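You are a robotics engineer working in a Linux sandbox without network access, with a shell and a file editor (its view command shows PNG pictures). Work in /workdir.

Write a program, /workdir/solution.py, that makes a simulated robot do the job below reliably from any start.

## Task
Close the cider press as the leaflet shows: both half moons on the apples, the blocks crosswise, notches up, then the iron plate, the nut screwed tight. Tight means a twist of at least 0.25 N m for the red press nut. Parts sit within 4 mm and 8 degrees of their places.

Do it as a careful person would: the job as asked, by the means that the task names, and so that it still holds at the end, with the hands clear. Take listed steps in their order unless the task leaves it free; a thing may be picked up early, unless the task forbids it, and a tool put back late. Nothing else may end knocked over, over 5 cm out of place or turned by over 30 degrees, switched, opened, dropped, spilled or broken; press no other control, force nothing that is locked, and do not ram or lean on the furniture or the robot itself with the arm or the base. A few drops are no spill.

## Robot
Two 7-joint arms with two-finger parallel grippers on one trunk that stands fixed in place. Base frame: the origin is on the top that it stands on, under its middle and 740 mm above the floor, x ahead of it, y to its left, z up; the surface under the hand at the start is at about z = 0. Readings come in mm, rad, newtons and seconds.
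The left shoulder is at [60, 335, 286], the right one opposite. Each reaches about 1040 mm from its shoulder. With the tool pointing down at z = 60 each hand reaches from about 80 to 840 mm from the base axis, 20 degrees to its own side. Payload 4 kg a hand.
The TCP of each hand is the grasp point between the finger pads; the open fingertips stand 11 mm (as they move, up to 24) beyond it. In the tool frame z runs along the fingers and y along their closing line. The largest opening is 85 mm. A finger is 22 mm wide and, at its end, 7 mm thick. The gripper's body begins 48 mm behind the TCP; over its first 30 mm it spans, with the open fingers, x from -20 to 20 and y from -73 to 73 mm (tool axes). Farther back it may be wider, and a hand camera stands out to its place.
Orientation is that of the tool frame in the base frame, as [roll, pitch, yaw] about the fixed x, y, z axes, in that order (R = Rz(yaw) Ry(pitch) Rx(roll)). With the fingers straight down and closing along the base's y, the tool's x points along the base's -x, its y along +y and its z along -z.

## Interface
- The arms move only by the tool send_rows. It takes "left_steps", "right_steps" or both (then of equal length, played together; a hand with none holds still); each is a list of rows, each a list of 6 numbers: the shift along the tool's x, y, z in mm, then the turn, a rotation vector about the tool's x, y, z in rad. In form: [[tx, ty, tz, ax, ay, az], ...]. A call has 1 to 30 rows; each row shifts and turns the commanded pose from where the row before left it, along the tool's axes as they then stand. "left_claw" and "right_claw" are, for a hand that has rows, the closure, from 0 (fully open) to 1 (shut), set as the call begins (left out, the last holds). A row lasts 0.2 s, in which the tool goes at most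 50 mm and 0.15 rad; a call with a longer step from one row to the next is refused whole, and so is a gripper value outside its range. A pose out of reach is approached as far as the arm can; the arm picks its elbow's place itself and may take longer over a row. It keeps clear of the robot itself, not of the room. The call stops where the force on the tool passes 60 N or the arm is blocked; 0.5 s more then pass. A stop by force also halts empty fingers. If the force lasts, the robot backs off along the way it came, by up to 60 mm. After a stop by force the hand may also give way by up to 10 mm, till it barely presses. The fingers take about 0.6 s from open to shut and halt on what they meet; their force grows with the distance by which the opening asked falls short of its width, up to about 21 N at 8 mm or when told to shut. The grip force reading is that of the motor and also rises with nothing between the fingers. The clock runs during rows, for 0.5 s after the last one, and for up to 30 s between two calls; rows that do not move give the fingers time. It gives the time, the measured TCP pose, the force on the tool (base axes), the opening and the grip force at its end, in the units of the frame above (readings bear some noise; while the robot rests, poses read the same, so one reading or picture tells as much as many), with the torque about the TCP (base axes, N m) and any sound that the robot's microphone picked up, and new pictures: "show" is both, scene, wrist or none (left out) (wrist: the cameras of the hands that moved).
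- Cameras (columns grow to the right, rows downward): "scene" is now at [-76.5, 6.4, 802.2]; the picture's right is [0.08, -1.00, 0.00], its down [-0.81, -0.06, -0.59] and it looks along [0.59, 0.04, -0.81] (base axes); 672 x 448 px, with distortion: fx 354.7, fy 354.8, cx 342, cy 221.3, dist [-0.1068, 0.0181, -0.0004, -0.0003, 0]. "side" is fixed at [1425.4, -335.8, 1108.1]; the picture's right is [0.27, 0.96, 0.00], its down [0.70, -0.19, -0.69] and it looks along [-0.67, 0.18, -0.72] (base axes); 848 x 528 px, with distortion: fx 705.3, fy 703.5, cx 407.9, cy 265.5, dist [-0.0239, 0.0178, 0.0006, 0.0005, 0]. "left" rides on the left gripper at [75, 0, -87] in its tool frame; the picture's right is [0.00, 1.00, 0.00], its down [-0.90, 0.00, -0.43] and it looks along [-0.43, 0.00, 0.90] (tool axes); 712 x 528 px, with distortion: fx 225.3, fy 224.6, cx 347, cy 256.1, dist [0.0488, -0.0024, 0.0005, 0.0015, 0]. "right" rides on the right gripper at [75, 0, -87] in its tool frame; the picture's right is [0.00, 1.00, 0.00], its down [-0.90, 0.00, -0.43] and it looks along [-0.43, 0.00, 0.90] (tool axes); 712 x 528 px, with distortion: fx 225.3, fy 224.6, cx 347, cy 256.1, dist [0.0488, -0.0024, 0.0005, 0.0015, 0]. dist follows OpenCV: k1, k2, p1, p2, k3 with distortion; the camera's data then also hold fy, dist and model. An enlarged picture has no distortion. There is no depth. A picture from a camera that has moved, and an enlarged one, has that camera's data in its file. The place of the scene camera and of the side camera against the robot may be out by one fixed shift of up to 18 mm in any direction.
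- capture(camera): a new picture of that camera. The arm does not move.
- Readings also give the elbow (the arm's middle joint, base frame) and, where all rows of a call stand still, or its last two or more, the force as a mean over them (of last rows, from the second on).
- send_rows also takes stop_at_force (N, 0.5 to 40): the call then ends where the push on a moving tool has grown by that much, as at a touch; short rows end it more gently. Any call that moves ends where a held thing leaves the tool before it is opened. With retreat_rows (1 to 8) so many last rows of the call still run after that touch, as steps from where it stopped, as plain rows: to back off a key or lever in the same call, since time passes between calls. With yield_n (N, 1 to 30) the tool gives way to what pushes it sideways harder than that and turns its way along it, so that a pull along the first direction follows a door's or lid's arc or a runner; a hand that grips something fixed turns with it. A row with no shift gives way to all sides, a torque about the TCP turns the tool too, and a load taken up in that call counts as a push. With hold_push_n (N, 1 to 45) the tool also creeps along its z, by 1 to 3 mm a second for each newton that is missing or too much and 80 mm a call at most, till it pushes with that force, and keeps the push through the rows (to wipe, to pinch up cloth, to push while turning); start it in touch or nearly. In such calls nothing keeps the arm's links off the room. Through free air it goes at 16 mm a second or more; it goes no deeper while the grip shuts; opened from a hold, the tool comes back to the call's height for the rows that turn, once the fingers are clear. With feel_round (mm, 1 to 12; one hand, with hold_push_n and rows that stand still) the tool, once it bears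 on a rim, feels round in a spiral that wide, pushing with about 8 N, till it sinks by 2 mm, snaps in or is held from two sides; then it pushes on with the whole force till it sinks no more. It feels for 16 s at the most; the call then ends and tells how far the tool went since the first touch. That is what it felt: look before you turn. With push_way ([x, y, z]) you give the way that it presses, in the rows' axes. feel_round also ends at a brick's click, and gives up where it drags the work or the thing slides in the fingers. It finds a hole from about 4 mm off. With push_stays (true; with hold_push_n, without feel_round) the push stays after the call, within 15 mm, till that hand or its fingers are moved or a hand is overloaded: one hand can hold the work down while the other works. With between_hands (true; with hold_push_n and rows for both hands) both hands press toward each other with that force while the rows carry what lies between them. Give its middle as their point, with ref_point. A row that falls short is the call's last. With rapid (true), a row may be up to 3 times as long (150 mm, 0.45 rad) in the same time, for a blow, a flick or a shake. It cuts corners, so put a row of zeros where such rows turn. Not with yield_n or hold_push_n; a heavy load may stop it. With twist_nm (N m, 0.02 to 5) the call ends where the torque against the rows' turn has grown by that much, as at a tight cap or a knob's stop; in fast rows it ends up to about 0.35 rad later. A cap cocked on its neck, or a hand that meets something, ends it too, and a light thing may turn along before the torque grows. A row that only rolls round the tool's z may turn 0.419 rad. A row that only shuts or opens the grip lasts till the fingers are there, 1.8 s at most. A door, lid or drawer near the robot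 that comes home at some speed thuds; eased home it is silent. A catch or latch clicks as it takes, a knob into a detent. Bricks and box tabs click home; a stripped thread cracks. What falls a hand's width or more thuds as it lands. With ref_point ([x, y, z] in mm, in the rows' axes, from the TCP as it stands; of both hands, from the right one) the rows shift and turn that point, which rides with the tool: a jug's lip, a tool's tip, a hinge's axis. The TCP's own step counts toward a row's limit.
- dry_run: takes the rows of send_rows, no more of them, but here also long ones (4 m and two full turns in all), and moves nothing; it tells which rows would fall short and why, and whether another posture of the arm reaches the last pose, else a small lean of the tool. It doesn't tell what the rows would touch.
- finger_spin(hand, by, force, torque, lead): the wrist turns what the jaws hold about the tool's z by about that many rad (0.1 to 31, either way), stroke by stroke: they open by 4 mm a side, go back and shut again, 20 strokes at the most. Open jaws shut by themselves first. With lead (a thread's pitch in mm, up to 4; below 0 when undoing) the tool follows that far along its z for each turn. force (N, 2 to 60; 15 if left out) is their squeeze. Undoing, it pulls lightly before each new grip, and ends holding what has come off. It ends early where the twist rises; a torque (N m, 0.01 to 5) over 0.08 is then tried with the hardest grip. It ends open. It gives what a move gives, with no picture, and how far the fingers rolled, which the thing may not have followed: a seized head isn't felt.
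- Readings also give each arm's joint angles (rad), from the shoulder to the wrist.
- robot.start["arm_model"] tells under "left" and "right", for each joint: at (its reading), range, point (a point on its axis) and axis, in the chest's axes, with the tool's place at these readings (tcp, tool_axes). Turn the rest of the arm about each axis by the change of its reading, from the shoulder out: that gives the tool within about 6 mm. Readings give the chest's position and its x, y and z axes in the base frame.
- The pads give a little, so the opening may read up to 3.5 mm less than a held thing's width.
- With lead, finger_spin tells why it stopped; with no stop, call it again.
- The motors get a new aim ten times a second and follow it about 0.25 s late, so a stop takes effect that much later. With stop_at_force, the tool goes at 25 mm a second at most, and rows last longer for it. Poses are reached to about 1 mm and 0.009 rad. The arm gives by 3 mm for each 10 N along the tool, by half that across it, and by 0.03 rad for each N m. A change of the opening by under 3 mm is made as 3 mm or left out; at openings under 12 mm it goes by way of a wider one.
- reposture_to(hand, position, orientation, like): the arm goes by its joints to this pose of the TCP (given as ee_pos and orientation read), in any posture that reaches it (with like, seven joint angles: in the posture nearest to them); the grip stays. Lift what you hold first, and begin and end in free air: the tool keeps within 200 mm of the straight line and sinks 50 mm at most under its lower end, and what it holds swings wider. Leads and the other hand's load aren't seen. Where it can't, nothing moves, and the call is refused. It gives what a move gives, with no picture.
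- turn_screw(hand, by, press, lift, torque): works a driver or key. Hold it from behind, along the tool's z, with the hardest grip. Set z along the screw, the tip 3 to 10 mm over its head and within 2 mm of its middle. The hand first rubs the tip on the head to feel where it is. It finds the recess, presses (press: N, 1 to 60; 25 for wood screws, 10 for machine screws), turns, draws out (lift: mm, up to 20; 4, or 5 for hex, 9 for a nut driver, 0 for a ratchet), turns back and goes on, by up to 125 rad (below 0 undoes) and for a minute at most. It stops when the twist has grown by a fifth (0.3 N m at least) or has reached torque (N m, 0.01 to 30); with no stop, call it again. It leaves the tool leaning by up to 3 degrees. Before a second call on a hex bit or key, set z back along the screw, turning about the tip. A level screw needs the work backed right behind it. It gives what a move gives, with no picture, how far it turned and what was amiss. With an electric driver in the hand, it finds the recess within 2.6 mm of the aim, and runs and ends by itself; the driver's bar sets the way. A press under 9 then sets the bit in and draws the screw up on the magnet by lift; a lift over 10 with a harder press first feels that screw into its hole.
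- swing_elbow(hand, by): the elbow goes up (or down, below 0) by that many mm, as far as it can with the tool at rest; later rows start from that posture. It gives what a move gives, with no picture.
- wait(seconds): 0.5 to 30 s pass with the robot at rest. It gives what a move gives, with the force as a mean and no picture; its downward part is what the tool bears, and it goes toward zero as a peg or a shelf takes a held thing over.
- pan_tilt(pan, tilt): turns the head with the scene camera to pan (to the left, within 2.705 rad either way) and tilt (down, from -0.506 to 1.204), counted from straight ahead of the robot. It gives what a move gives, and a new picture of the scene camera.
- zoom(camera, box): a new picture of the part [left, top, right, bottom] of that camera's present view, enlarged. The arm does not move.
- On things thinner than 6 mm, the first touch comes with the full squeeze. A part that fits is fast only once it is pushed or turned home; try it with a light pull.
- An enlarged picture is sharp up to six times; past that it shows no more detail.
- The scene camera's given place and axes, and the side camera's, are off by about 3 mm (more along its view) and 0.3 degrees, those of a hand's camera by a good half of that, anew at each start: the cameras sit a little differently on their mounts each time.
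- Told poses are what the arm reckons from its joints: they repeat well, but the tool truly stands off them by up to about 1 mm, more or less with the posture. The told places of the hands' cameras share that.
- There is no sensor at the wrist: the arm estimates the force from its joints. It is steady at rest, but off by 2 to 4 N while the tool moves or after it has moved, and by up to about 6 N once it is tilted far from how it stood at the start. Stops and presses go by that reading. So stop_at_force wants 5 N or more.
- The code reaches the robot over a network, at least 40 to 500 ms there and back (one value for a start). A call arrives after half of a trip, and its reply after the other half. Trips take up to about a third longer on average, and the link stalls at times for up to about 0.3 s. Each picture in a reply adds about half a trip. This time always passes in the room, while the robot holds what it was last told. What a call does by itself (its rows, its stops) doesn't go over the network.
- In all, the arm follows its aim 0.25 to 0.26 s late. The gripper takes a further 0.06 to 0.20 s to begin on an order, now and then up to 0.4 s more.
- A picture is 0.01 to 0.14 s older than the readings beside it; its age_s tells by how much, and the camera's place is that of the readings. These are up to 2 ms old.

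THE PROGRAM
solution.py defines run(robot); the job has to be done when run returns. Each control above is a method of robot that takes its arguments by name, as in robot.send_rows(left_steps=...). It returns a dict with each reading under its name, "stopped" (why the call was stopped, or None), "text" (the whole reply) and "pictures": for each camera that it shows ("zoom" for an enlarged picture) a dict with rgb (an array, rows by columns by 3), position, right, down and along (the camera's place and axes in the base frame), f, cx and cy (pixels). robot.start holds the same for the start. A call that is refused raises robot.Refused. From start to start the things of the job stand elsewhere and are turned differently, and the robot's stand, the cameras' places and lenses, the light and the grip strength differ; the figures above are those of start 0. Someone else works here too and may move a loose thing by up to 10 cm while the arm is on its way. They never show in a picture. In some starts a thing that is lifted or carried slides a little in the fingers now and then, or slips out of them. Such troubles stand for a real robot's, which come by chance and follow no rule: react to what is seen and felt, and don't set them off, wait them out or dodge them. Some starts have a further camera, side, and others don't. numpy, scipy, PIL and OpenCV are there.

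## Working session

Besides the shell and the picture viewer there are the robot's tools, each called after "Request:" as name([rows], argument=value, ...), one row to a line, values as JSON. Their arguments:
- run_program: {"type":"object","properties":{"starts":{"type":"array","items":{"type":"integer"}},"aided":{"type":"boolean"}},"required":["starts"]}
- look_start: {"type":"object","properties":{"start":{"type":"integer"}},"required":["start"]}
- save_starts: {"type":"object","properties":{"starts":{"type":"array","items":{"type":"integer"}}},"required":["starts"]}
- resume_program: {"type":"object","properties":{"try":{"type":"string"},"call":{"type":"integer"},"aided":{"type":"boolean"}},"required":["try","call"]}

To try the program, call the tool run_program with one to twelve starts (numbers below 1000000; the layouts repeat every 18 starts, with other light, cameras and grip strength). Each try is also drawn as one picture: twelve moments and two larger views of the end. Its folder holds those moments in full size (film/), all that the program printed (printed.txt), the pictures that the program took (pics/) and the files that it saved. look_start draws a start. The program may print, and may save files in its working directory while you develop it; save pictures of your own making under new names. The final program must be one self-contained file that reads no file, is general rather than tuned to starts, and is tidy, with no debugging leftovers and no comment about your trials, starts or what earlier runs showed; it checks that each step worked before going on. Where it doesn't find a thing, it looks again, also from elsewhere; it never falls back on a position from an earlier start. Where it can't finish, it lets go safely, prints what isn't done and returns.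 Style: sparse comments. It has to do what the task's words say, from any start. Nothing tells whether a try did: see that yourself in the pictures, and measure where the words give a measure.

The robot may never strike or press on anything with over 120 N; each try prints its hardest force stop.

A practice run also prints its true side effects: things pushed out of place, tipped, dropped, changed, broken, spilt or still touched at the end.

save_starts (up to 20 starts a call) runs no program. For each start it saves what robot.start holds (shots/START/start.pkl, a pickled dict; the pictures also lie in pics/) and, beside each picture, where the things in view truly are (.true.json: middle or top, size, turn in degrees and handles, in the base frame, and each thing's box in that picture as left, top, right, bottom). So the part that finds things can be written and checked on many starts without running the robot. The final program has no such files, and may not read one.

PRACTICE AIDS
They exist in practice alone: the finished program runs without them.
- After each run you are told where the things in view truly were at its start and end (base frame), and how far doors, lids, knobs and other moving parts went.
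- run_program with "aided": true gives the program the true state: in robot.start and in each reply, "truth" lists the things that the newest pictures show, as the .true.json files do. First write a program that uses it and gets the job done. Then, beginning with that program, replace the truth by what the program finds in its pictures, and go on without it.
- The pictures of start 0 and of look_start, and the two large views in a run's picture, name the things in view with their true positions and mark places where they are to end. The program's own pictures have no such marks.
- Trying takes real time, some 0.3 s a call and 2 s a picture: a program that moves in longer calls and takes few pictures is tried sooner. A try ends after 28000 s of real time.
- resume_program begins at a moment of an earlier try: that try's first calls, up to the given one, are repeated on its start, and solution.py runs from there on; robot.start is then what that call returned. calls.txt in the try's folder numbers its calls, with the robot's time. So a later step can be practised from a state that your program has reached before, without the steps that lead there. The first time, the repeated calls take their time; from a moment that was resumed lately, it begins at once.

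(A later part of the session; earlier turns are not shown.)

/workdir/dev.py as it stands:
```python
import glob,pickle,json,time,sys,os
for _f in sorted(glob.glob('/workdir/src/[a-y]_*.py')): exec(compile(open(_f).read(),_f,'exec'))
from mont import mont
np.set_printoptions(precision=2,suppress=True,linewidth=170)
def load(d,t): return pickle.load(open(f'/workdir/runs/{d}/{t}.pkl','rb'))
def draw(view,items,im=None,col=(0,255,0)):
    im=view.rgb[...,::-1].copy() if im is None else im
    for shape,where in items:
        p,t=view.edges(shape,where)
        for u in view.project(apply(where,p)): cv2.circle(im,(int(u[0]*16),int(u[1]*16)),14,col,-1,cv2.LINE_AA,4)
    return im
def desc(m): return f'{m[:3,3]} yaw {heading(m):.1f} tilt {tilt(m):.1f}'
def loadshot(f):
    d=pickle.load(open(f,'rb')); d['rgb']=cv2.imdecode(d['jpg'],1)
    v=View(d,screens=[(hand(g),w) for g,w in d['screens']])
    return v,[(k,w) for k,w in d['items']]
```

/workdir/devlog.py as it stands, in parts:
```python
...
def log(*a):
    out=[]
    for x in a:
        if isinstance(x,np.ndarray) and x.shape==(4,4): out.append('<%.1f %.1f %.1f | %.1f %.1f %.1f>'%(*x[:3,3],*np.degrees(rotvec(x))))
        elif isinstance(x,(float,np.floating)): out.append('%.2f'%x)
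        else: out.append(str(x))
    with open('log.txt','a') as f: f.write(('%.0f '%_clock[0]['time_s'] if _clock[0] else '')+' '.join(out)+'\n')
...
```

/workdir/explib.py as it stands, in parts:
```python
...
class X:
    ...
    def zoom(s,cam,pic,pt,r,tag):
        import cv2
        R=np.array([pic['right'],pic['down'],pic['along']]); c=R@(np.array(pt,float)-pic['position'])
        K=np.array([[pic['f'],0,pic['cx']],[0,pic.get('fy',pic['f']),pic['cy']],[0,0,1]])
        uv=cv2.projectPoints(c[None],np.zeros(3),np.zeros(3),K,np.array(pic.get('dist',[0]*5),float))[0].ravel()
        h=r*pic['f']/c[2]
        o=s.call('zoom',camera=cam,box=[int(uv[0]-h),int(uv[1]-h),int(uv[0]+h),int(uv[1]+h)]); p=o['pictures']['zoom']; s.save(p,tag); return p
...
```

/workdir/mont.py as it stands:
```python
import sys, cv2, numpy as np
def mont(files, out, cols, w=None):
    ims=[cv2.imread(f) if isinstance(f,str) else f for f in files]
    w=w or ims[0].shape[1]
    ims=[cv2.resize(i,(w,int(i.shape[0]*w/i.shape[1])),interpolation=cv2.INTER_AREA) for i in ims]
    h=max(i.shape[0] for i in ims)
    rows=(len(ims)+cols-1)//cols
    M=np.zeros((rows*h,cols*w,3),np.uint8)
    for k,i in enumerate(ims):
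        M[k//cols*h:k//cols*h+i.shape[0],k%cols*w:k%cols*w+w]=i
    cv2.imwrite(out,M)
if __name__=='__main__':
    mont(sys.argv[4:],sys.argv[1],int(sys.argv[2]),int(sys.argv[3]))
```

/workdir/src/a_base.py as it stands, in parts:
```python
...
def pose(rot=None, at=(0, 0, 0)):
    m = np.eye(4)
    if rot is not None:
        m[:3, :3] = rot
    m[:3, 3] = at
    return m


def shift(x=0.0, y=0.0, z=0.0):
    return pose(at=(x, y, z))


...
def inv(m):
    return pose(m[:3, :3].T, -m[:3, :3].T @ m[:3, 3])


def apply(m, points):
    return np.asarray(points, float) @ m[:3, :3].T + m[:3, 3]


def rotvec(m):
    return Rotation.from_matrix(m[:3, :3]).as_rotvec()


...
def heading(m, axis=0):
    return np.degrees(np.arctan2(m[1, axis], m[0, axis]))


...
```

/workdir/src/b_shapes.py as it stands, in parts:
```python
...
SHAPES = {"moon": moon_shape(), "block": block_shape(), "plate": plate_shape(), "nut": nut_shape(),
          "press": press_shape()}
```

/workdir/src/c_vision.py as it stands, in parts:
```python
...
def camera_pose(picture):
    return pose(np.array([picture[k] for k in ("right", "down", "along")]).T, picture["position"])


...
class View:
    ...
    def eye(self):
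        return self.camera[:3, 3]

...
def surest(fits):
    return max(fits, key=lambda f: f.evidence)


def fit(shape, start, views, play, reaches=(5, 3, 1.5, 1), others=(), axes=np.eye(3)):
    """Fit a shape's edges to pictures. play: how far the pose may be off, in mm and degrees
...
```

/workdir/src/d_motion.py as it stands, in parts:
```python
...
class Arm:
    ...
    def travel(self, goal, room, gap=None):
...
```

```bash
cd /workdir && cat > lg <<'EOF'
#!/bin/bash
# lg RUN [from] [to]
grep -v -e '    travel.* None' -e '  press 0\.[5-9]' -e ' calib ' /workdir/runs/$1*/log.txt | sed -e 's/; the commanded pose.*tool got//' -e 's/; the commanded pose is now the measured one//' -e 's/stopped in row/row/' -e 's/the force on the tool changed by as much as was asked/FORCE/' | awk -v a=${2:-0} -v b=${3:-999999} '$1>=a && $1<=b' | cut -c1-210
EOF
chmod +x lg; ./lg 015_start3 150
```

```text
152   PLACED 0.65 <0.6 0.5 -0.8 | 0.6 -0.4 0.0>
152 BLOCK right True cost 3.56 area 180 [ 708.62 -335.07   25.38] lean 2/0
172   locate 0.59 <-0.5 0.2 -0.8 | -1.1 2.9 0.4> gap -0.4
175   locate 0.02 <-0.1 -0.0 -0.1 | 0.0 0.1 -0.1> gap -0.5
175 TROUBLE the block is not where it was
178 press [ 500.74 -113.67    0.1 ] 0.67 <502.7 -112.3 -1.3 | -0.0 0.0 8.9>
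195 survey [('p', 0.65), ('b', 0.61), ('b', 0.6), ('b', 0.58), ('b', 0.57), ('b', 0.53), ('b', 0.52), ('n', 0.51)] rest []
195 BLOCK right True cost 3.55 area 180 [ 716.22 -270.55   23.6 ] lean 2/0
216   locate 0.62 <0.5 0.6 1.1 | -1.5 2.3 0.1> gap -0.5
221   locate 0.59 <-0.2 0.1 0.2 | 0.2 -0.1 0.0> gap -0.2
227   at None <0.2 0.4 -0.2 | 0.0 0.2 -0.5> [-0.1  0.4  0.3]
229   shut 24.00 32.0 [-0.1  0.4  0.3]
230   hold 0.57 <-0.1 0.7 0.3 | 0.3 0.0 -0.1> gap 24.00
236   hold 0.61 <-0.6 0.8 0.5 | 0.3 0.3 -0.0> gap 24.00
239   hold 0.64 <-0.2 0.1 0.0 | 0.0 0.1 0.0> gap 24.00
244   down 3.50 None <-0.4 -0.2 0.7 | 0.2 0.2 -0.2> [-0.3  0.1  2.5]
248   PLACED 0.59 <0.6 0.5 1.0 | -0.0 1.5 -0.4>
248 BLOCK right True cost 3.41 area 180 [ 710.53 -122.21   25.24] lean 3/0
259   locate 0.57 <-0.4 -0.2 -0.3 | 1.4 -3.1 0.6> gap 0.0
264   locate 0.56 <-0.3 -0.1 0.8 | 0.2 -0.8 0.0> gap 0.1
270   at None <0.1 0.3 0.5 | -0.0 0.0 -0.3> [-0.5  2.8  1.5]
271   shut 24.00 31.9 [-0.3  2.6  1.3]
273   hold 0.62 <-0.1 0.9 0.6 | 0.3 0.2 -0.2> gap 24.00
278   hold 0.58 <2.6 0.5 -0.2 | 0.2 -0.1 -0.1> gap 24.00
280   hold 0.58 <0.1 0.1 0.6 | 0.0 -0.1 -0.1> gap 24.00
286   down 4.00 None <-0.3 0.4 0.1 | 0.2 0.1 -0.1> [-0.3  0.3  1.1]
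289   PLACED 0.52 <-0.2 -0.7 0.6 | -0.1 -1.6 -0.4>
289 BLOCK right True cost 1.51 area 332 [ 671.84 -161.24   25.46] lean 4/0
296   locate 0.57 <-0.2 0.1 -0.4 | 1.6 -4.7 0.4> gap -0.2
300   locate 0.57 <-0.5 -0.3 0.4 | -0.2 -0.5 0.1> gap -0.2
306   at None <-0.8 -0.0 -0.4 | -0.1 -0.0 0.0> [-0.7  1.4  0.5]
308   shut 24.00 32.1 [-0.5  0.4  1.7]
309   hold 0.60 <0.7 0.7 0.4 | 0.3 -0.3 0.3> gap 24.00
315   hold 0.60 <-0.2 0.2 -0.1 | -0.0 -0.0 -0.4> gap 24.00
317   hold 0.63 <0.4 0.2 -0.1 | 0.1 -0.0 -0.1> gap 24.00
322   down 0.50 None <-0.6 0.3 -0.9 | -0.2 0.4 -0.3> [0.8 1.  3.6]
326   PLACED 0.45 <-0.7 0.1 1.0 | 0.2 -1.2 0.6>
326 BLOCK right True cost 1.51 area 312 [ 769.8  -181.45   24.93] lean 1/0
332   locate 0.66 <-0.1 0.7 0.2 | -0.6 3.3 0.1> gap -1.0
334   locate 0.63 <0.1 0.1 -0.0 | -0.2 -0.1 0.0> gap -1.0
341   at None <-0.4 0.2 -0.4 | -0.1 0.1 0.1> [0.5 1.1 1.7]
342   shut 24.00 32.1 [-0.1  0.2  3.2]
344   hold 0.64 <0.3 1.1 0.2 | 0.5 -0.5 -0.1> gap 24.00
349   hold 0.33 <-16.5 0.3 9.9 | -0.4 24.5 -0.7> gap 24.00
349   press 0.45 <-0.2 -0.5 -0.4 | 0.0 0.0 -0.1>
356 TROUBLE the right arm did not arrive: None
362 TROUBLE the right arm did not arrive: None
364   hold 0.11 <-16.6 -0.1 -0.6 | -0.1 23.0 0.3> gap 24.00
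373   down 0.50 None <-0.1 -0.0 -1.5 | 0.1 0.2 -0.2> [-0.3  0.3  2.6]
381 press [ 502.86 -112.08   -0.05] 0.60 <502.5 -112.2 -1.2 | 0.0 -0.0 9.0>
394 survey [('p', 0.65), ('b', 0.62), ('b', 0.61), ('b', 0.6), ('n', 0.51)] rest []
394 BLOCK left True cost 1.49 area 312 [279.18  44.47  23.35] lean 6/0
405   locate 0.60 <-0.5 -0.6 1.5 | -5.0 -1.4 -0.5> gap -0.5
409   locate 0.61 <0.0 -0.1 -0.2 | -0.3 0.7 0.2> gap -0.0
416   at None <-0.2 0.3 -0.6 | -0.2 0.1 -0.2> [ 1.2 -0.1  1.1]
417   shut 24.00 31.8 [ 1.9  0.1 -0.3]
419   hold 0.57 <0.2 -0.5 1.0 | -0.2 -0.2 0.2> gap 24.00
427   hold 0.64 <-0.1 0.7 -0.2 | 0.4 0.8 0.3> gap 24.00
429   hold 0.63 <0.6 0.3 0.3 | -0.0 0.2 -0.1> gap 24.00
434   down 0.50 None <-0.4 0.2 -0.9 | -0.2 0.1 -0.1> [0.9 0.5 1.5]
438   PLACED 0.62 <-0.8 -0.9 0.2 | -0.1 -0.9 0.5>
438 BLOCK right True cost 1.78 area 312 [ 636.86 -268.42   24.72] lean 5/0
450   locate 0.62 <1.5 1.1 0.8 | -0.9 -6.6 -0.1> gap -0.5
454   locate 0.61 <-0.7 -0.2 -0.5 | 0.0 -0.5 0.1> gap -1.4
461   at None <0.9 0.8 0.3 | 0.4 0.2 -0.1> [-2.1 -0.1  0.5]
462   shut 24.00 31.7 [-1.8 -0.1  0.5]
464   hold 0.62 <-0.5 -1.2 0.0 | -0.5 -1.0 0.0> gap 24.00
471   hold 0.16 <-20.3 0.1 7.4 | 0.1 48.0 -0.1> gap 24.00
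471 TROUBLE the block does not sit in the fingers as expected
481   hold 0.08 <-21.8 -0.2 5.1 | -0.0 47.8 0.3> gap 24.00
492   down 0.50 None <0.2 0.1 -1.3 | -0.1 0.3 -0.2> [ 1.3 -0.2  2.1]
499 press [ 501.12 -113.49    0.32] 0.55 <502.2 -112.4 -0.1 | -0.0 0.0 8.9>
514 survey [('p', 0.65), ('b', 0.61), ('b', 0.57), ('n', 0.52)] rest []
514 BLOCK right True cost 1.77 area 312 [ 639.41 -289.41   24.88] lean 3/0
527   locate 0.60 <-1.2 -0.8 0.5 | 1.1 0.7 0.1> gap -0.7
532   locate 0.61 <0.1 0.1 0.1 | -0.1 -0.2 -0.0> gap -0.7
538   at None <-0.5 -0.0 -0.6 | -0.2 -0.3 0.0> [ 2.3  0.4 -1.5]
540   shut 24.00 31.2 [ 2.1 -1.1 -0.6]
541   hold 0.55 <0.6 0.6 -0.1 | 0.3 -0.4 0.4> gap 24.00
548   hold 0.44 <2.3 0.7 2.1 | 0.3 -3.8 -0.4> gap 24.00
553   hold 0.60 <0.5 -0.2 -1.3 | -0.1 4.4 -0.1> gap 24.00
560   down 0.50 row 9 (right hand): FORCE <-0.1 1.2 -3.4 | -0.5 0.1 0.0> [-0.4  0.8  3.7]
561 TROUBLE the block met something on its way down
568   hold 0.36 <-3.1 -0.0 5.4 | 0.0 2.3 0.1> gap 24.00
577   down 0.50 None <-0.5 0.2 -0.7 | -0.1 0.0 -0.2> [-0.6  0.7  1.1]
584 press [ 502.11 -112.     -0.14] 0.57 <502.2 -112.7 -0.1 | -0.0 0.0 8.9>
599 survey [('p', 0.65), ('b', 0.61), ('b', 0.56), ('n', 0.51)] rest []
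599 BLOCK right True cost 1.77 area 312 [ 639.45 -291.46   25.09] lean 3/0
612   locate 0.62 <-0.7 -0.4 0.4 | 0.8 0.5 0.0> gap -0.8
617   locate 0.61 <-0.3 -0.1 -0.3 | -0.0 0.3 0.0> gap -0.8
623   at None <0.0 0.0 -0.0 | -0.0 -0.2 -0.1> [1.7 1.2 1.7]
625   shut 24.00 32.0 [1.8 1.3 1.8]
626   hold 0.57 <0.3 0.5 -0.5 | 0.2 -0.4 0.1> gap 24.00
633   hold 0.61 <2.9 0.9 0.5 | 0.3 0.1 -0.2> gap 24.00
634   hold 0.58 <0.3 0.1 -0.4 | 0.0 -0.0 -0.1> gap 24.00
640   down 0.50 None <-0.1 -0.1 -0.9 | 0.0 0.2 -0.0> [ 0.7 -1.   4.6]
644   PLACED 0.59 <-0.1 0.5 0.6 | -0.0 -1.8 1.1>
644 BLOCK right True cost 1.78 area 316 [732.54 -47.67  23.58] lean 16/15
649   locate 0.63 <0.3 -0.3 -0.1 | -0.7 -2.2 0.4> gap -3.2
654   locate 0.65 <0.0 -0.1 0.0 | -0.3 0.6 -0.0> gap -2.6
660   at None <0.2 0.1 -0.1 | -0.0 -0.4 0.1> [1.5 0.8 0.7]
662   shut 24.00 31.9 [1.4 0.9 0.7]
663   hold 0.63 <0.9 -1.0 -0.2 | -0.5 -0.4 -0.1> gap 24.00
669   hold 0.06 <-0.3 0.0 0.3 | 0.1 0.4 0.0> gap 24.00
669 TROUBLE the block does not sit in the fingers as expected
679 END False 7
```

```bash
cd /workdir && R=/workdir/runs/015_start3; ls $R | grep -E "hold|locate" | grep jpg | tr '\n' ' '
```

```text
s010_locate.jpg s011_locate.jpg s012_hold.jpg s013_hold.jpg s014_hold.jpg s016_locate.jpg s017_locate.jpg s018_hold.jpg s019_hold.jpg s020_hold.jpg s022_locate.jpg s023_locate.jpg s033_locate.jpg s034_locate.jpg s035_hold.jpg s036_hold.jpg s037_hold.jpg s039_locate.jpg s040_locate.jpg s041_hold.jpg s042_hold.jpg s043_hold.jpg s045_locate.jpg s046_locate.jpg s047_hold.jpg s048_hold.jpg s049_hold.jpg s051_locate.jpg s052_locate.jpg s053_hold.jpg s054_hold.jpg s055_hold.jpg s065_locate.jpg s066_locate.jpg s067_hold.jpg s068_hold.jpg s069_hold.jpg s071_locate.jpg s072_locate.jpg s073_hold.jpg s074_hold.jpg s075_hold.jpg s085_locate.jpg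 s086_locate.jpg s087_hold.jpg s088_hold.jpg s089_hold.jpg s090_hold.jpg s100_locate.jpg s101_locate.jpg s102_hold.jpg s103_hold.jpg s104_hold.jpg s106_locate.jpg s107_locate.jpg s108_hold.jpg s109_hold.jpg 
```

```bash
cd /workdir && cat > mo <<'EOF'
#!/bin/bash
# mo RUN cols width n1 n2 ...
R=$(ls -d /workdir/runs/$1*|head -1); c=$2; w=$3; shift 3; f=""
for n in "$@"; do f="$f $(ls $R/s$(printf %03d $n)_*.jpg)"; done
cd /workdir; ./py mont.py tmp/a.png $c $w $f
EOF
chmod +x mo; ./mo 015_start3 4 480 53 54 55 73 74 75 88 89 90 108 109 103
```

```text
(no output)
```

View /workdir/tmp/a.png

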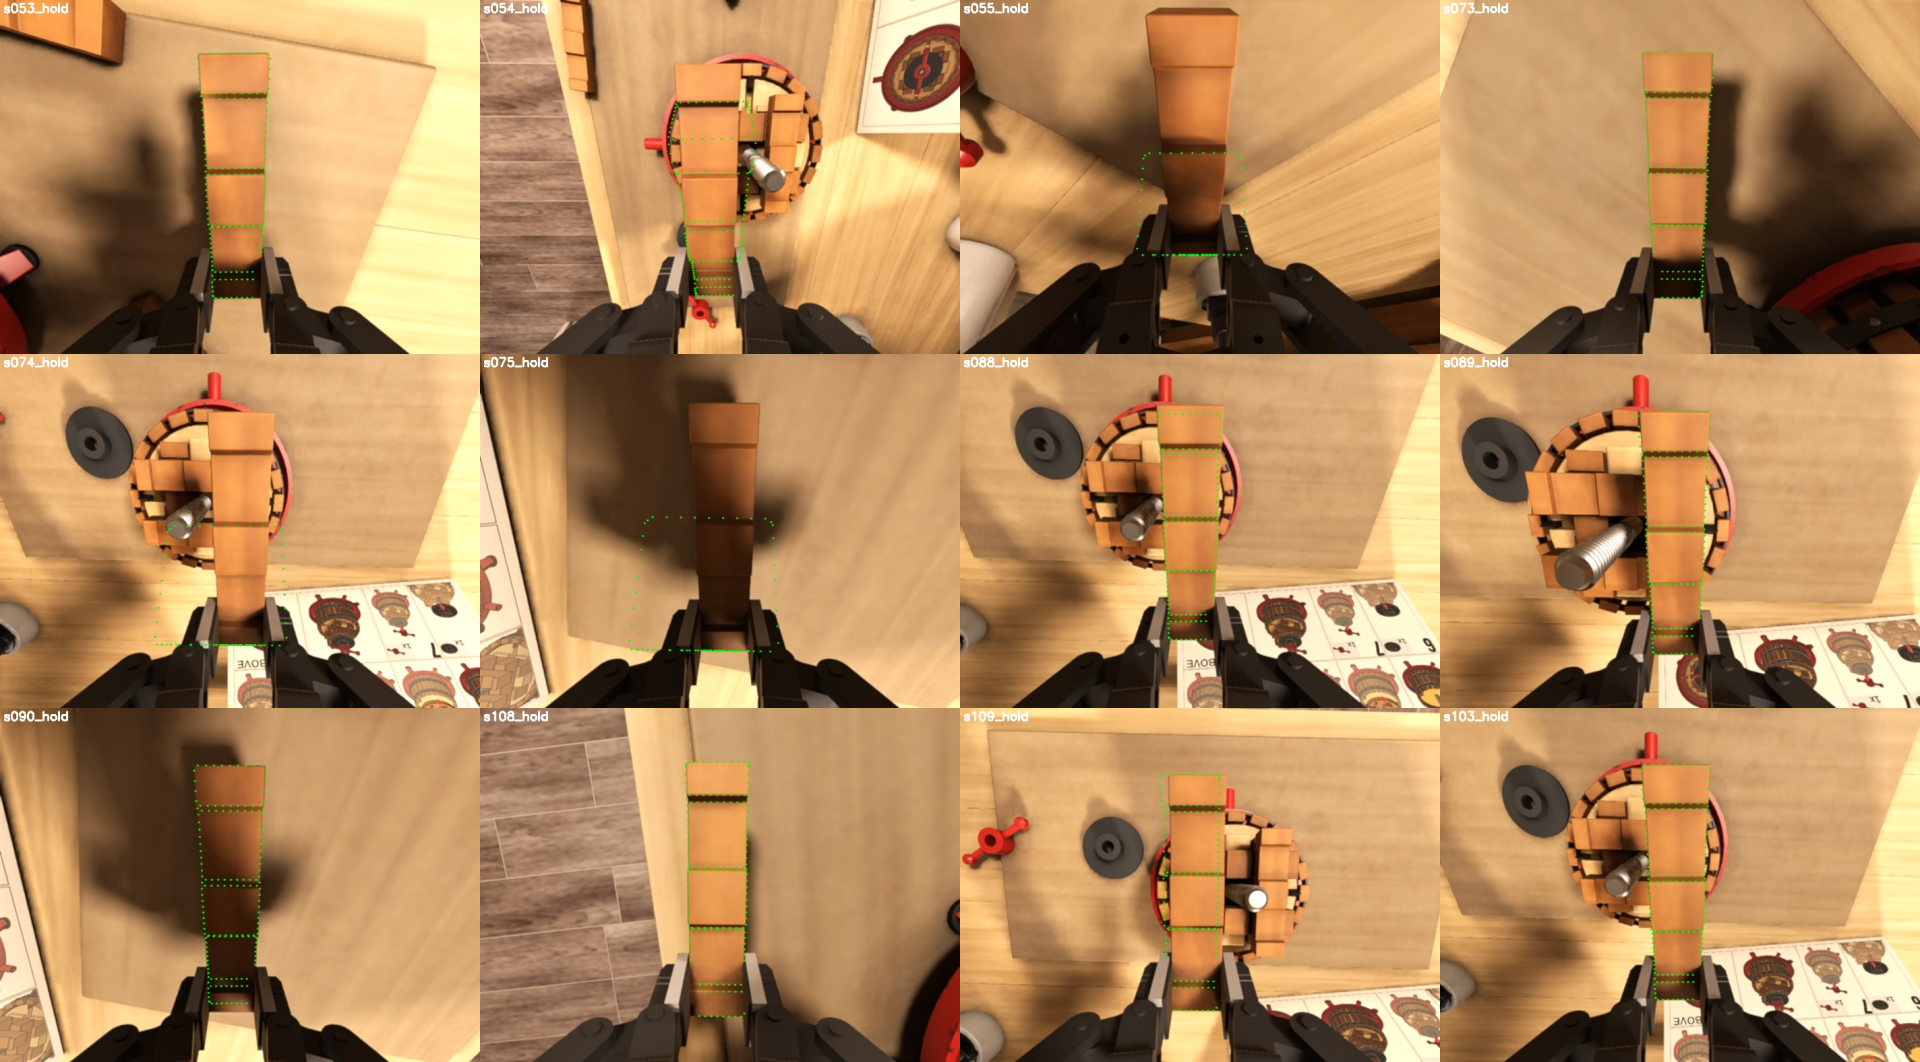

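```bash
cd /workdir && cat > tmp/h1.py <<'EOF'
from dev import *
R='/workdir/runs/015_start3/'
ims=[]
for a,b in ((53,54),(73,74),(108,109)):
    va,ia=loadshot(R+'s%03d_hold.pkl'%a); vb,ib=loadshot(R+'s%03d_hold.pkl'%b)
    ta,tb=va.screens[0][1],vb.screens[0][1]
    w=tb@inv(ta)@ia[0][1]
    print(inv(ta)@va.camera-inv(tb)@vb.camera)
    im=draw(vb,[(SHAPES['block'],w)])
    res=[]
    for dx in range(-8,9,2):
        f=fit(SHAPES['block'],tb@shift(dx)@inv(tb)@w,[vb],(4,1,4,2,6,2),(3.5,2.5,1.5,1),(),tb[:3,:3]); res.append(f)
        print(dx,round(f.share,2),round(f.evidence),(inv(w)@f.where)[:3,3],np.degrees(rotvec(inv(w)@f.where)))
    im=draw(vb,[(SHAPES['block'],surest(res).where)],im,(255,0,255))
    h,wd=im.shape[:2]; ims.append(im[:,wd//4:3*wd//4])
mont(ims,'/workdir/tmp/a.png',3,600)
EOF
./py tmp/h1.py
```

```text
[[-0.    0.   -0.   -0.27]
 [-0.   -0.   -0.    2.57]
 [-0.   -0.   -0.   -0.12]
 [ 0.    0.    0.    0.  ]]
-8 0.09 -27 [ 8.49 -0.15 -0.09] [ 0.05  0.25 -0.03]
-6 0.08 -29 [ 5.89 -0.13 -0.69] [0.09 0.9  0.07]
-4 0.14 -21 [2.23 0.   0.08] [ 0.02 -1.66 -0.03]
-2 0.11 -10 [ 0.96 -0.14 -0.89] [ 0.11  0.63 -0.  ]
0 0.12 8 [-0.47  0.01  0.04] [ 0.03 -0.21  0.02]
2 0.12 6 [-1.88 -0.14  0.17] [ 0.15 -1.95  0.27]
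4 0.12 6 [-1.91 -0.16  0.24] [ 0.14 -1.86  0.1 ]
6 0.11 -29 [-5.2  -0.13  0.55] [ 0.11 -0.88  0.31]
8 0.08 -33 [-7.64 -0.05  0.51] [ 0.02 -0.29  0.35]
[[-0.   -0.    0.   -1.75]
 [-0.    0.   -0.   -2.92]
 [ 0.    0.    0.   -0.15]
 [ 0.    0.    0.    0.  ]]
-8 0.09 -20 [-10.01   0.01   0.3 ] [ 0.01 -0.61 -0.02]
-6 0.05 -33 [-6.61  0.02  0.53] [ 0.01 -0.04  0.11]
-4 0.07 -31 [-2.97  0.01 -0.27] [-0.06 -0.12  0.12]
-2 0.05 -12 [ 0.18  0.01 -1.3 ] [ 0.04 -0.49  0.05]
0 0.07 9 [ 1.68 -0.05  0.23] [ 0.04 -0.27 -0.03]
2 0.07 9 [ 1.7  -0.06  0.27] [ 0.04 -0.32 -0.05]
4 0.09 -4 [ 3.21 -0.01  1.15] [0.04 0.94 0.18]
6 0.07 -3 [3.24 0.03 1.17] [0.01 0.96 0.06]
8 0.07 -34 [ 8.03 -0.02 -0.05] [ 0.01 -0.21 -0.05]
[[ 0.   -0.    0.   -0.03]
 [-0.    0.   -0.   -2.7 ]
 [ 0.    0.    0.    0.13]
 [ 0.    0.    0.    0.  ]]
-8 0.06 -32 [-8.04 -0.07 -2.13] [ 0.02  0.27 -0.24]
-6 0.08 -34 [-4.21  0.08 -2.03] [-0.07 -0.59  0.09]
-4 0.07 -9 [-1.67  0.04 -3.3 ] [-0.01  0.37 -0.11]
-2 0.07 17 [-0.13 -0.03 -0.08] [ 0.06 -0.39 -0.08]
0 0.07 17 [-0.12 -0.02 -0.07] [ 0.07 -0.4  -0.08]
2 0.08 16 [-0.11 -0.02 -0.05] [ 0.06 -0.41 -0.09]
4 0.08 -1 [1.45 0.02 2.99] [-0.04 -0.7  -0.04]
6 0.06 -36 [ 5.85 -0.01  1.97] [0.   0.36 0.07]
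8 0.07 -36 [7.21 0.02 2.46] [-0.03  0.02  0.02]
```

View /workdir/tmp/a.png

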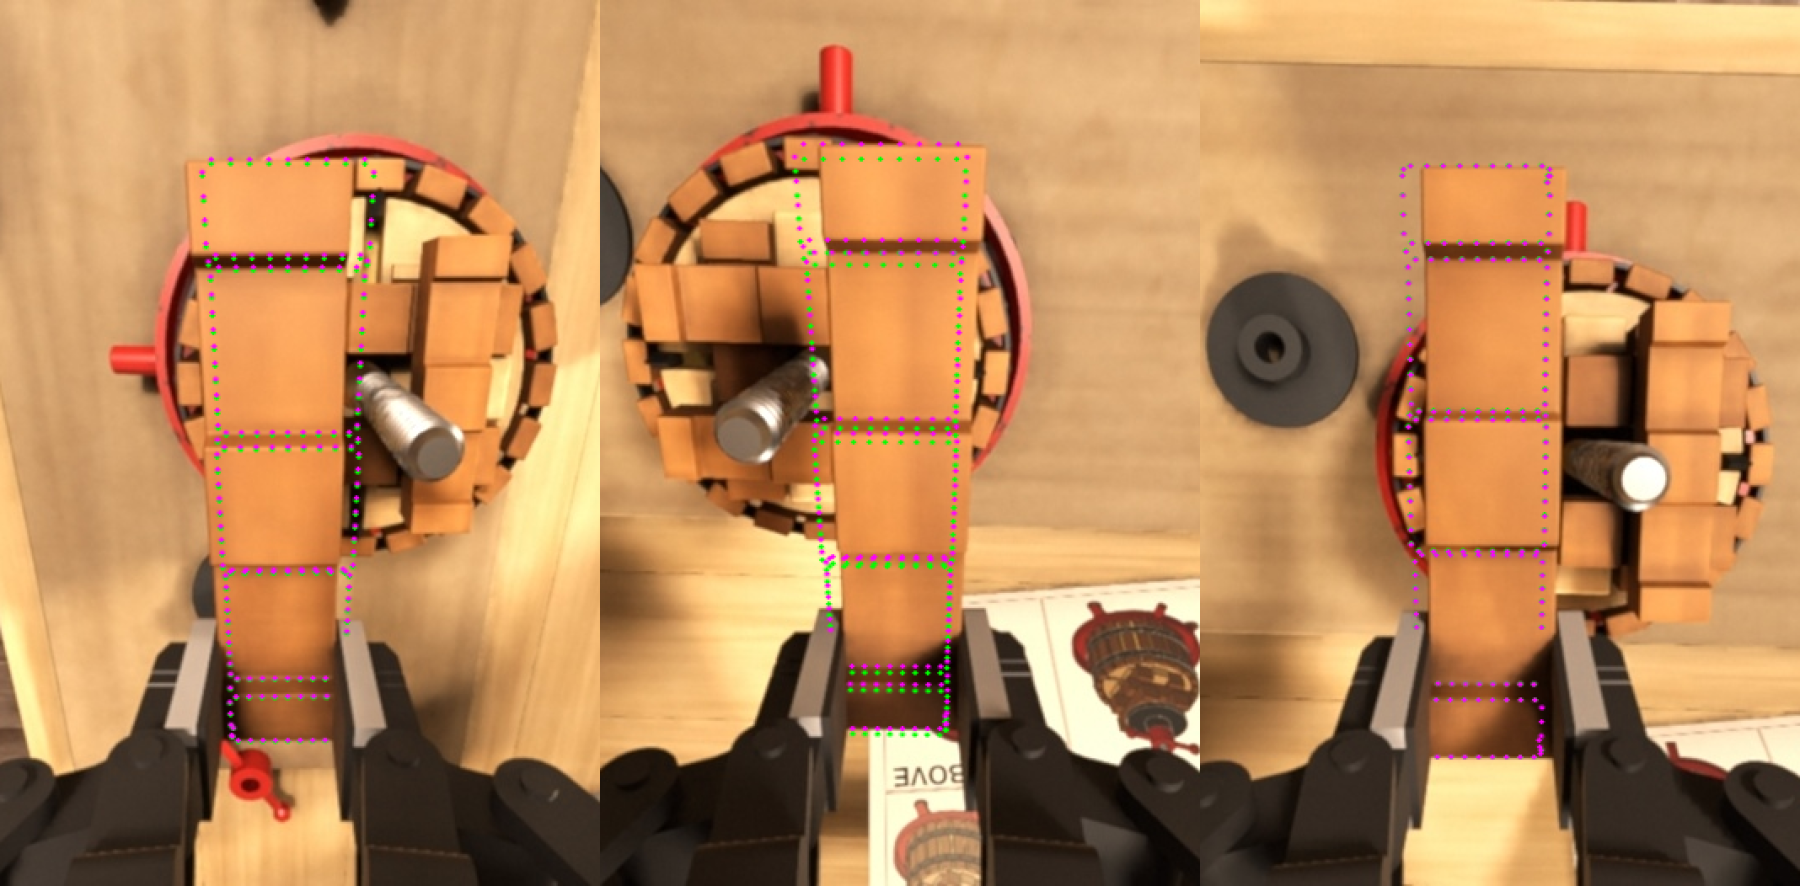

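```bash
cd /workdir && sed -n '186,200p' runs/015_start3/calls.txt; cat > tmp/x1.py <<'EOF'
def run(robot):
    rd=dict(robot.start); print([k for k in rd if k!='text'])
    def tool(r): return pose(Rotation.from_euler("xyz", r["right_orientation"]).as_matrix(), r["right_ee_pos"])
    t0=tool(rd)
    def show(tag,r): print(tag,r['time_s'],(inv(t0)@tool(r))[:3,3].round(1),np.degrees(rotvec(inv(t0)@tool(r))).round(2))
    z=robot.zoom(camera='right',box=[100,100,400,400]); print(list(z.keys())); print(z['text'])
    for k in range(4): show('wait',robot.wait(seconds=0.5))
    t0=tool(robot.wait(seconds=0.5))
    r=robot.send_rows(right_steps=[[0,0,-30,0,0,0.12]]*3+[[0]*6]); show('rows',r)
    for k in range(3): show('wait',robot.wait(seconds=0.5))
    r=robot.send_rows(right_steps=[[0,0,30,0,0,-0.12]]*3); show('rows',r)
    r=robot.send_rows(right_steps=[[0]*6]); show('zero',r)
    for k in range(3): show('wait',robot.wait(seconds=0.5))
    for k in range(6): show('zero',robot.send_rows(right_steps=[[0]*6]))
EOF
./mk tmp/x1.py
```

```text
186 337.6 s send_rows
187 338.6 s send_rows
188 340.8 s send_rows
189 342.4 s send_rows
190 343.9 s send_rows
191 344.0 s zoom
192 348.6 s send_rows
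193 348.6 s zoom
194 356.1 s send_rows
195 362.5 s send_rows
196 364.0 s send_rows
197 364.1 s zoom
198 369.6 s send_rows
199 370.5 s send_rows
200 373.1 s send_rows
```

Request:
resume_program(try="015_start3", call=192)

```text
start 3: the program ran to its end; ended at 369 s after 21 calls; force stops 0; side effects: cp block5 is still touched; picture: runs/016_start3/film.png
truly, at the start (base frame, mm): cider press middle [508.0, -106.0, 135.0], turned 135.0 degrees; half moon plate middle [546.0, 81.0, 28.0], turned 135.0 degrees; half moon plate middle [429.0, 198.0, 28.0], turned 135.0 degrees; oak block middle [732.0, -49.0, 24.0], turned -52.0 degrees; oak block middle [710.0, -123.0, 24.0], turned 135.0 degrees; oak block middle [671.0, -162.0, 24.0], turned 135.0 degrees; oak block middle [636.0, -270.0, 24.0], turned -97.0 degrees; oak block middle [708.0, -336.0, 24.0], turned 20.0 degrees; oak block middle [769.0, -183.0, 24.0], turned -127.0 degrees; iron pressure plate middle [421.0, 45.0, 25.0], turned 127.0 degrees; red press nut middle [305.0, 168.0, 24.0], turned -12.0 degrees
truly, at the end (base frame, mm): cider press middle [508.0, -106.0, 135.0], turned 135.0 degrees; half moon plate middle [477.0, -138.0, 138.0], turned 135.0 degrees; half moon plate middle [527.0, -87.0, 138.0], turned -45.0 degrees; oak block middle [732.0, -49.0, 24.0], turned -52.0 degrees; oak block middle [520.0, -132.0, 148.0], turned 45.0 degrees; oak block middle [483.0, -132.0, 168.0], turned 136.0 degrees; oak block middle [636.0, -270.0, 24.0], turned -97.0 degrees; oak block middle [483.0, -95.0, 148.0], turned 45.0 degrees; oak block middle [529.0, -86.0, 282.0], turned 135.0 degrees; iron pressure plate middle [421.0, 45.0, 25.0], turned 127.0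 degrees; red press nut middle [305.0, 168.0, 24.0], turned -12.0 degrees; press board middle [533.0, -81.0, 6.0], turned 135.0 degrees
['stopped', 'time_s', 'left_ee_pos', 'left_orientation', 'left_contact_force', 'left_wrist_torque', 'left_finger_gap', 'left_grip_force', 'left_joint angles', 'left_elbow', 'right_ee_pos', 'right_orientation', 'right_contact_force', 'right_wrist_torque', 'right_finger_gap', 'right_grip_force', 'right_joint angles', 'right_elbow', "right joints allow a turn about the tool's z of", 'chest position', 'chest axes', 'head pan, tilt', 'pictures', 'arm_model']
['stopped', 'text', '1.79 times; it has an f, cx and cy of its own', 'pictures']
1.79 times; it has an f, cx and cy of its own
wait 349.8 [-0.2 -0.1  0.1] [ 0.    0.   -0.06]
wait 350.8 [-0.2 -0.1  0.1] [0. 0. 0.]
wait 351.9 [-0.2 -0.1  0.1] [ 0.    0.   -0.06]
wait 353.0 [-0.2 -0.1  0.1] [ 0.    0.   -0.06]
rows 355.4 [ -0.5   0.6 -90.1] [ 0.3 -0.1 20.4]
wait 356.5 [ -0.4   0.8 -90. ] [ 0.3 -0.1 20.4]
wait 357.6 [ -0.4   0.8 -89.9] [ 0.3 -0.1 20.4]
wait 358.6 [ -0.4   0.8 -89.9] [ 0.3 -0.1 20.4]
rows 359.8 [ 0.6  0.  -0.1] [ 0.17 -0.11 -0.  ]
zero 360.6 [0.3 0.  0. ] [ 0.11 -0.06  0.11]
wait 361.6 [0.4 0.1 0. ] [ 0.11 -0.06  0.11]
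wait 362.7 [0.4 0.1 0. ] [ 0.11 -0.06  0.11]
wait 363.8 [0.4 0.1 0. ] [ 0.11 -0.06  0.11]
zero 364.6 [0.4 0.1 0. ] [ 0.11 -0.06  0.11]
zero 365.4 [0.4 0.1 0. ] [ 0.11 -0.06  0.11]
zero 366.2 [0.4 0.1 0. ] [ 0.11 -0.06  0.11]
zero 366.9 [0.4 0.1 0. ] [ 0.11 -0.06  0.11]
zero 367.7 [0.4 0.1 0. ] [ 0.11 -0.06  0.11]
zero 368.5 [0.4 0.1 0. ] [ 0.11 -0.06  0.11]
```

```bash
cd /workdir && cat > tmp/h2.py <<'EOF'
from dev import *
for f in sorted(glob.glob('/workdir/runs/015_start3/s0[3-7]*.pkl')):
    d=pickle.load(open(f,'rb')); t=d['screens'][0][1]
    if 'tile' not in f: print(f[-16:],apply(inv(t),d['position']),t[:3,3],round(heading(t)))
EOF
./py tmp/h2.py; ls runs/015_start3/pics | head -5;  ls runs/015_start3/pics | wc -l
```

```text
/s033_locate.pkl [ 78.     2.25 -87.22] [ 679.7 -283.4  124.2] 20
/s034_locate.pkl [ 78.47   2.39 -87.37] [ 676.3 -285.4   82.9] 20
t3/s035_hold.pkl [ 78.56   2.31 -87.2 ] [ 677.  -285.4   89.3] 20
t3/s036_hold.pkl [ 78.07   3.11 -87.27] [ 448.9 -113.4  308.8] 44
t3/s037_hold.pkl [ 77.88   3.01 -87.14] [ 448.1 -114.9  205.7] 45
/s038_placed.pkl [ 78.26   2.92 -87.27] [ 453.9 -121.   246.4] 44
/s039_locate.pkl [ 75.63   3.02 -86.99] [ 734.4 -150.3  126.6] 135
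/s040_locate.pkl [ 75.68   3.3  -87.39] [ 740.5 -153.    83.4] 135
t3/s041_hold.pkl [ 75.51   2.99 -87.  ] [ 741.  -152.3   90.2] 135
t3/s042_hold.pkl [ 78.05   2.95 -87.47] [ 498.5 -166.9  309. ] 45
t3/s043_hold.pkl [ 78.     2.87 -87.01] [ 495.4 -167.4  205.5] 44
/s044_placed.pkl [ 78.2    2.91 -87.17] [ 489.1 -160.1  248.2] 44
/s045_locate.pkl [ 75.53   2.99 -87.  ] [ 692.1 -186.7  118.4] 134
/s046_locate.pkl [ 75.52   3.14 -87.12] [ 698.6 -187.6   74.3] 135
t3/s047_hold.pkl [ 75.64   3.25 -87.02] [ 698.  -187.4   80.1] 135
t3/s048_hold.pkl [ 75.47   2.93 -86.97] [ 502.2 -164.2  299.3] 136
t3/s049_hold.pkl [ 75.79   2.97 -87.22] [ 502.5 -164.7  216.2] 135
/s050_placed.pkl [ 75.29   3.26 -87.22] [ 509.2 -157.8  255.3] 136
/s051_locate.pkl [ 77.85   3.11 -86.91] [ 746.8 -213.7  120. ] 53
/s052_locate.pkl [ 77.71   3.13 -87.36] [ 745.  -216.1   76.8] 53
t3/s053_hold.pkl [ 77.81   3.13 -87.18] [ 745.9 -215.6   82.8] 53
t3/s054_hold.pkl [ 78.07   0.56 -87.06] [499.6 -56.3 302.7] -45
t3/s055_hold.pkl [ 78.95   1.46 -88.  ] [244.7  46.4  81.9] -1
3/s056_press.pkl [ 78.34   1.4  -87.2 ] [ 428.5 -106.4  342.2] -3
/s065_locate.pkl [ 76.46  -2.14 -88.19] [319.   53.2 117.6] 179
/s066_locate.pkl [ 76.77  -1.71 -88.32] [321.4  44.5  77.4] 178
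t3/s067_hold.pkl [ 76.56  -1.9  -87.93] [320.7  44.5  84.6] 178
t3/s068_hold.pkl [ 76.73  -0.86 -88.08] [498.  -58.6 302.9] -44
t3/s069_hold.pkl [ 77.13  -0.96 -88.15] [497.1 -58.5 220.5] -44
/s070_placed.pkl [ 77.02  -0.91 -88.29] [489.8 -65.3 259.8] -44
/s071_locate.pkl [ 76.81  -0.05 -87.01] [ 639.4 -233.4  123.3] -96
/s072_locate.pkl [ 75.99  -0.09 -87.  ] [ 643.2 -227.8   77.1] -97
t3/s073_hold.pkl [ 76.44   0.21 -87.22] [ 642.1 -227.2   83.2] -97
t3/s074_hold.pkl [ 78.19   3.13 -87.07] [ 499.8 -169.   302.5] 47
t3/s075_hold.pkl [ 75.05   3.15 -87.14] [ 675.  -309.1   78.3] 150
3/s076_press.pkl [ 75.13   2.75 -87.19] [ 563.1 -154.   340.4] 147
000_left.json
000_left.png
000_right.json
000_right.png
000_scene.json
244
```

```bash
cd /workdir && cat > tmp/h2.py <<'EOF'
from dev import *
for run in ('015_start3','015_start9','015_start11','015_start14'):
    T=[];C=[]
    for f in sorted(glob.glob(f'/workdir/runs/{run}/s*.pkl')):
        d=pickle.load(open(f,'rb')); t=d['screens'][0][1]
        if 'press' in f: continue
        T.append(t); C.append(camera_pose(d))
    T=np.array(T);C=np.array(C)
    M=np.array([inv(t)@c for t,c in zip(T,C)])
    rv=np.degrees(np.array([rotvec(inv(M[0])@m) for m in M]))
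    # cluster by arm using rotation / z
    from scipy.cluster.vq import kmeans2
    _,lab=kmeans2(np.c_[rv*3,M[:,2,3]],2,seed=1,minit='++')
    for l in (0,1):
        i=lab==l
        A=np.vstack([np.c_[t[:3,:3],np.eye(3)] for t in T[i]]); b=(C[i][:,:3,3]-T[i][:,:3,3]).ravel()
        s=np.linalg.lstsq(A,b,rcond=None)[0]
        print(run,i.sum(),'mount',s[:3],'base',s[3:],'rms',(A@s-b).std().round(2),'rot mean',rv[i].mean(0),'sd',rv[i].std(0))
EOF
./py tmp/h2.py; grep offset runs/015_*/log.txt | cut -c1-110; cat runs/015_start3/pics/000_right.json
```

```text
015_start3 40 mount [ 76.73  -1.27 -92.41] base [ 0.09 -0.57 -4.34] rms 0.46 rot mean [-0.05  0.04  0.1 ] sd [0.05 0.07 0.05]
015_start3 64 mount [ 76.66   1.76 -88.26] base [ 1.77  0.22 -1.02] rms 0.19 rot mean [-0.07  0.02  0.08] sd [0.06 0.06 0.05]
015_start9 62 mount [ 75.01  -0.57 -88.09] base [-0.25 -0.69  1.49] rms 0.26 rot mean [ 0.04 -0.05 -0.02] sd [0.06 0.06 0.06]
015_start9 52 mount [ 75.69   0.45 -86.02] base [ 1.88 -0.05 -0.04] rms 0.25 rot mean [ 0.07 -0.03 -0.02] sd [0.04 0.12 0.07]
015_start11 76 mount [ 73.77   2.04 -85.04] base [-0.19  1.49 -0.56] rms 0.23 rot mean [-0.1   0.1   0.06] sd [0.06 0.06 0.04]
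015_start11 38 mount [ 77.11   0.02 -89.37] base [ 0.54 -0.15  0.19] rms 0.26 rot mean [-0.07  0.05  0.16] sd [0.05 0.08 0.19]
015_start14 54 mount [ 75.33  -2.21 -92.07] base [-1.23 -0.95 -1.51] rms 0.19 rot mean [-0.04  0.1  -0.01] sd [0.05 0.06 0.03]
015_start14 46 mount [ 76.06  -1.36 -89.68] base [-0.13  0.55 -0.51] rms 0.24 rot mean [-0.04  0.09 -0.02] sd [0.06 0.06 0.04]
runs/015_start11/log.txt:40   offset right [ 511.72 -118.26   -1.25    1.97    2.03] [-0.12  0.2   0.2   0.1  
runs/015_start11/log.txt:76   offset left [ 512.48 -119.99    1.98   -0.03   -1.7 ] [ 0.2  -0.   -0.17  0.05 -
runs/015_start14/log.txt:37   offset right [ 440.12 -124.42    0.26   -2.23   -4.12] [ 0.03 -0.22 -0.41  0.02 
runs/015_start14/log.txt:70   offset left [ 440.62 -122.8     0.97   -1.37   -1.2 ] [ 0.1  -0.14 -0.12 -0.06 -
runs/015_start3/log.txt:40   offset right [ 502.39 -112.24    1.64    1.78   -0.94] [ 0.16  0.18 -0.09  0.04  
runs/015_start3/log.txt:70   offset left [ 500.84 -113.5     1.61   -1.31   -0.06] [ 0.16 -0.13 -0.01  0.17 -0
runs/015_start9/log.txt:36   offset left [473.71 219.56  -0.05  -0.63  -1.46] [-0.   -0.06 -0.15 -0.01  0.07  
runs/015_start9/log.txt:73   offset right [476.63 220.55   0.69   0.31   0.17] [ 0.07  0.03  0.02 -0.   -0.13 
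{"position": [263.4, -166.8, 491.4], "right": [-0.0004, 1.0, -0.0005], "down": [0.903, 0.0006, 0.4297], "along": [0.4297, -0.0004, -0.903], "f": 225.3, "cx": 347.0, "cy": 256.1, "fy": 224.6, "dist": [0.0488, -0.0024, 0.0005, 0.0015, 0], "model": "radial", "age_s": 0.024}
```

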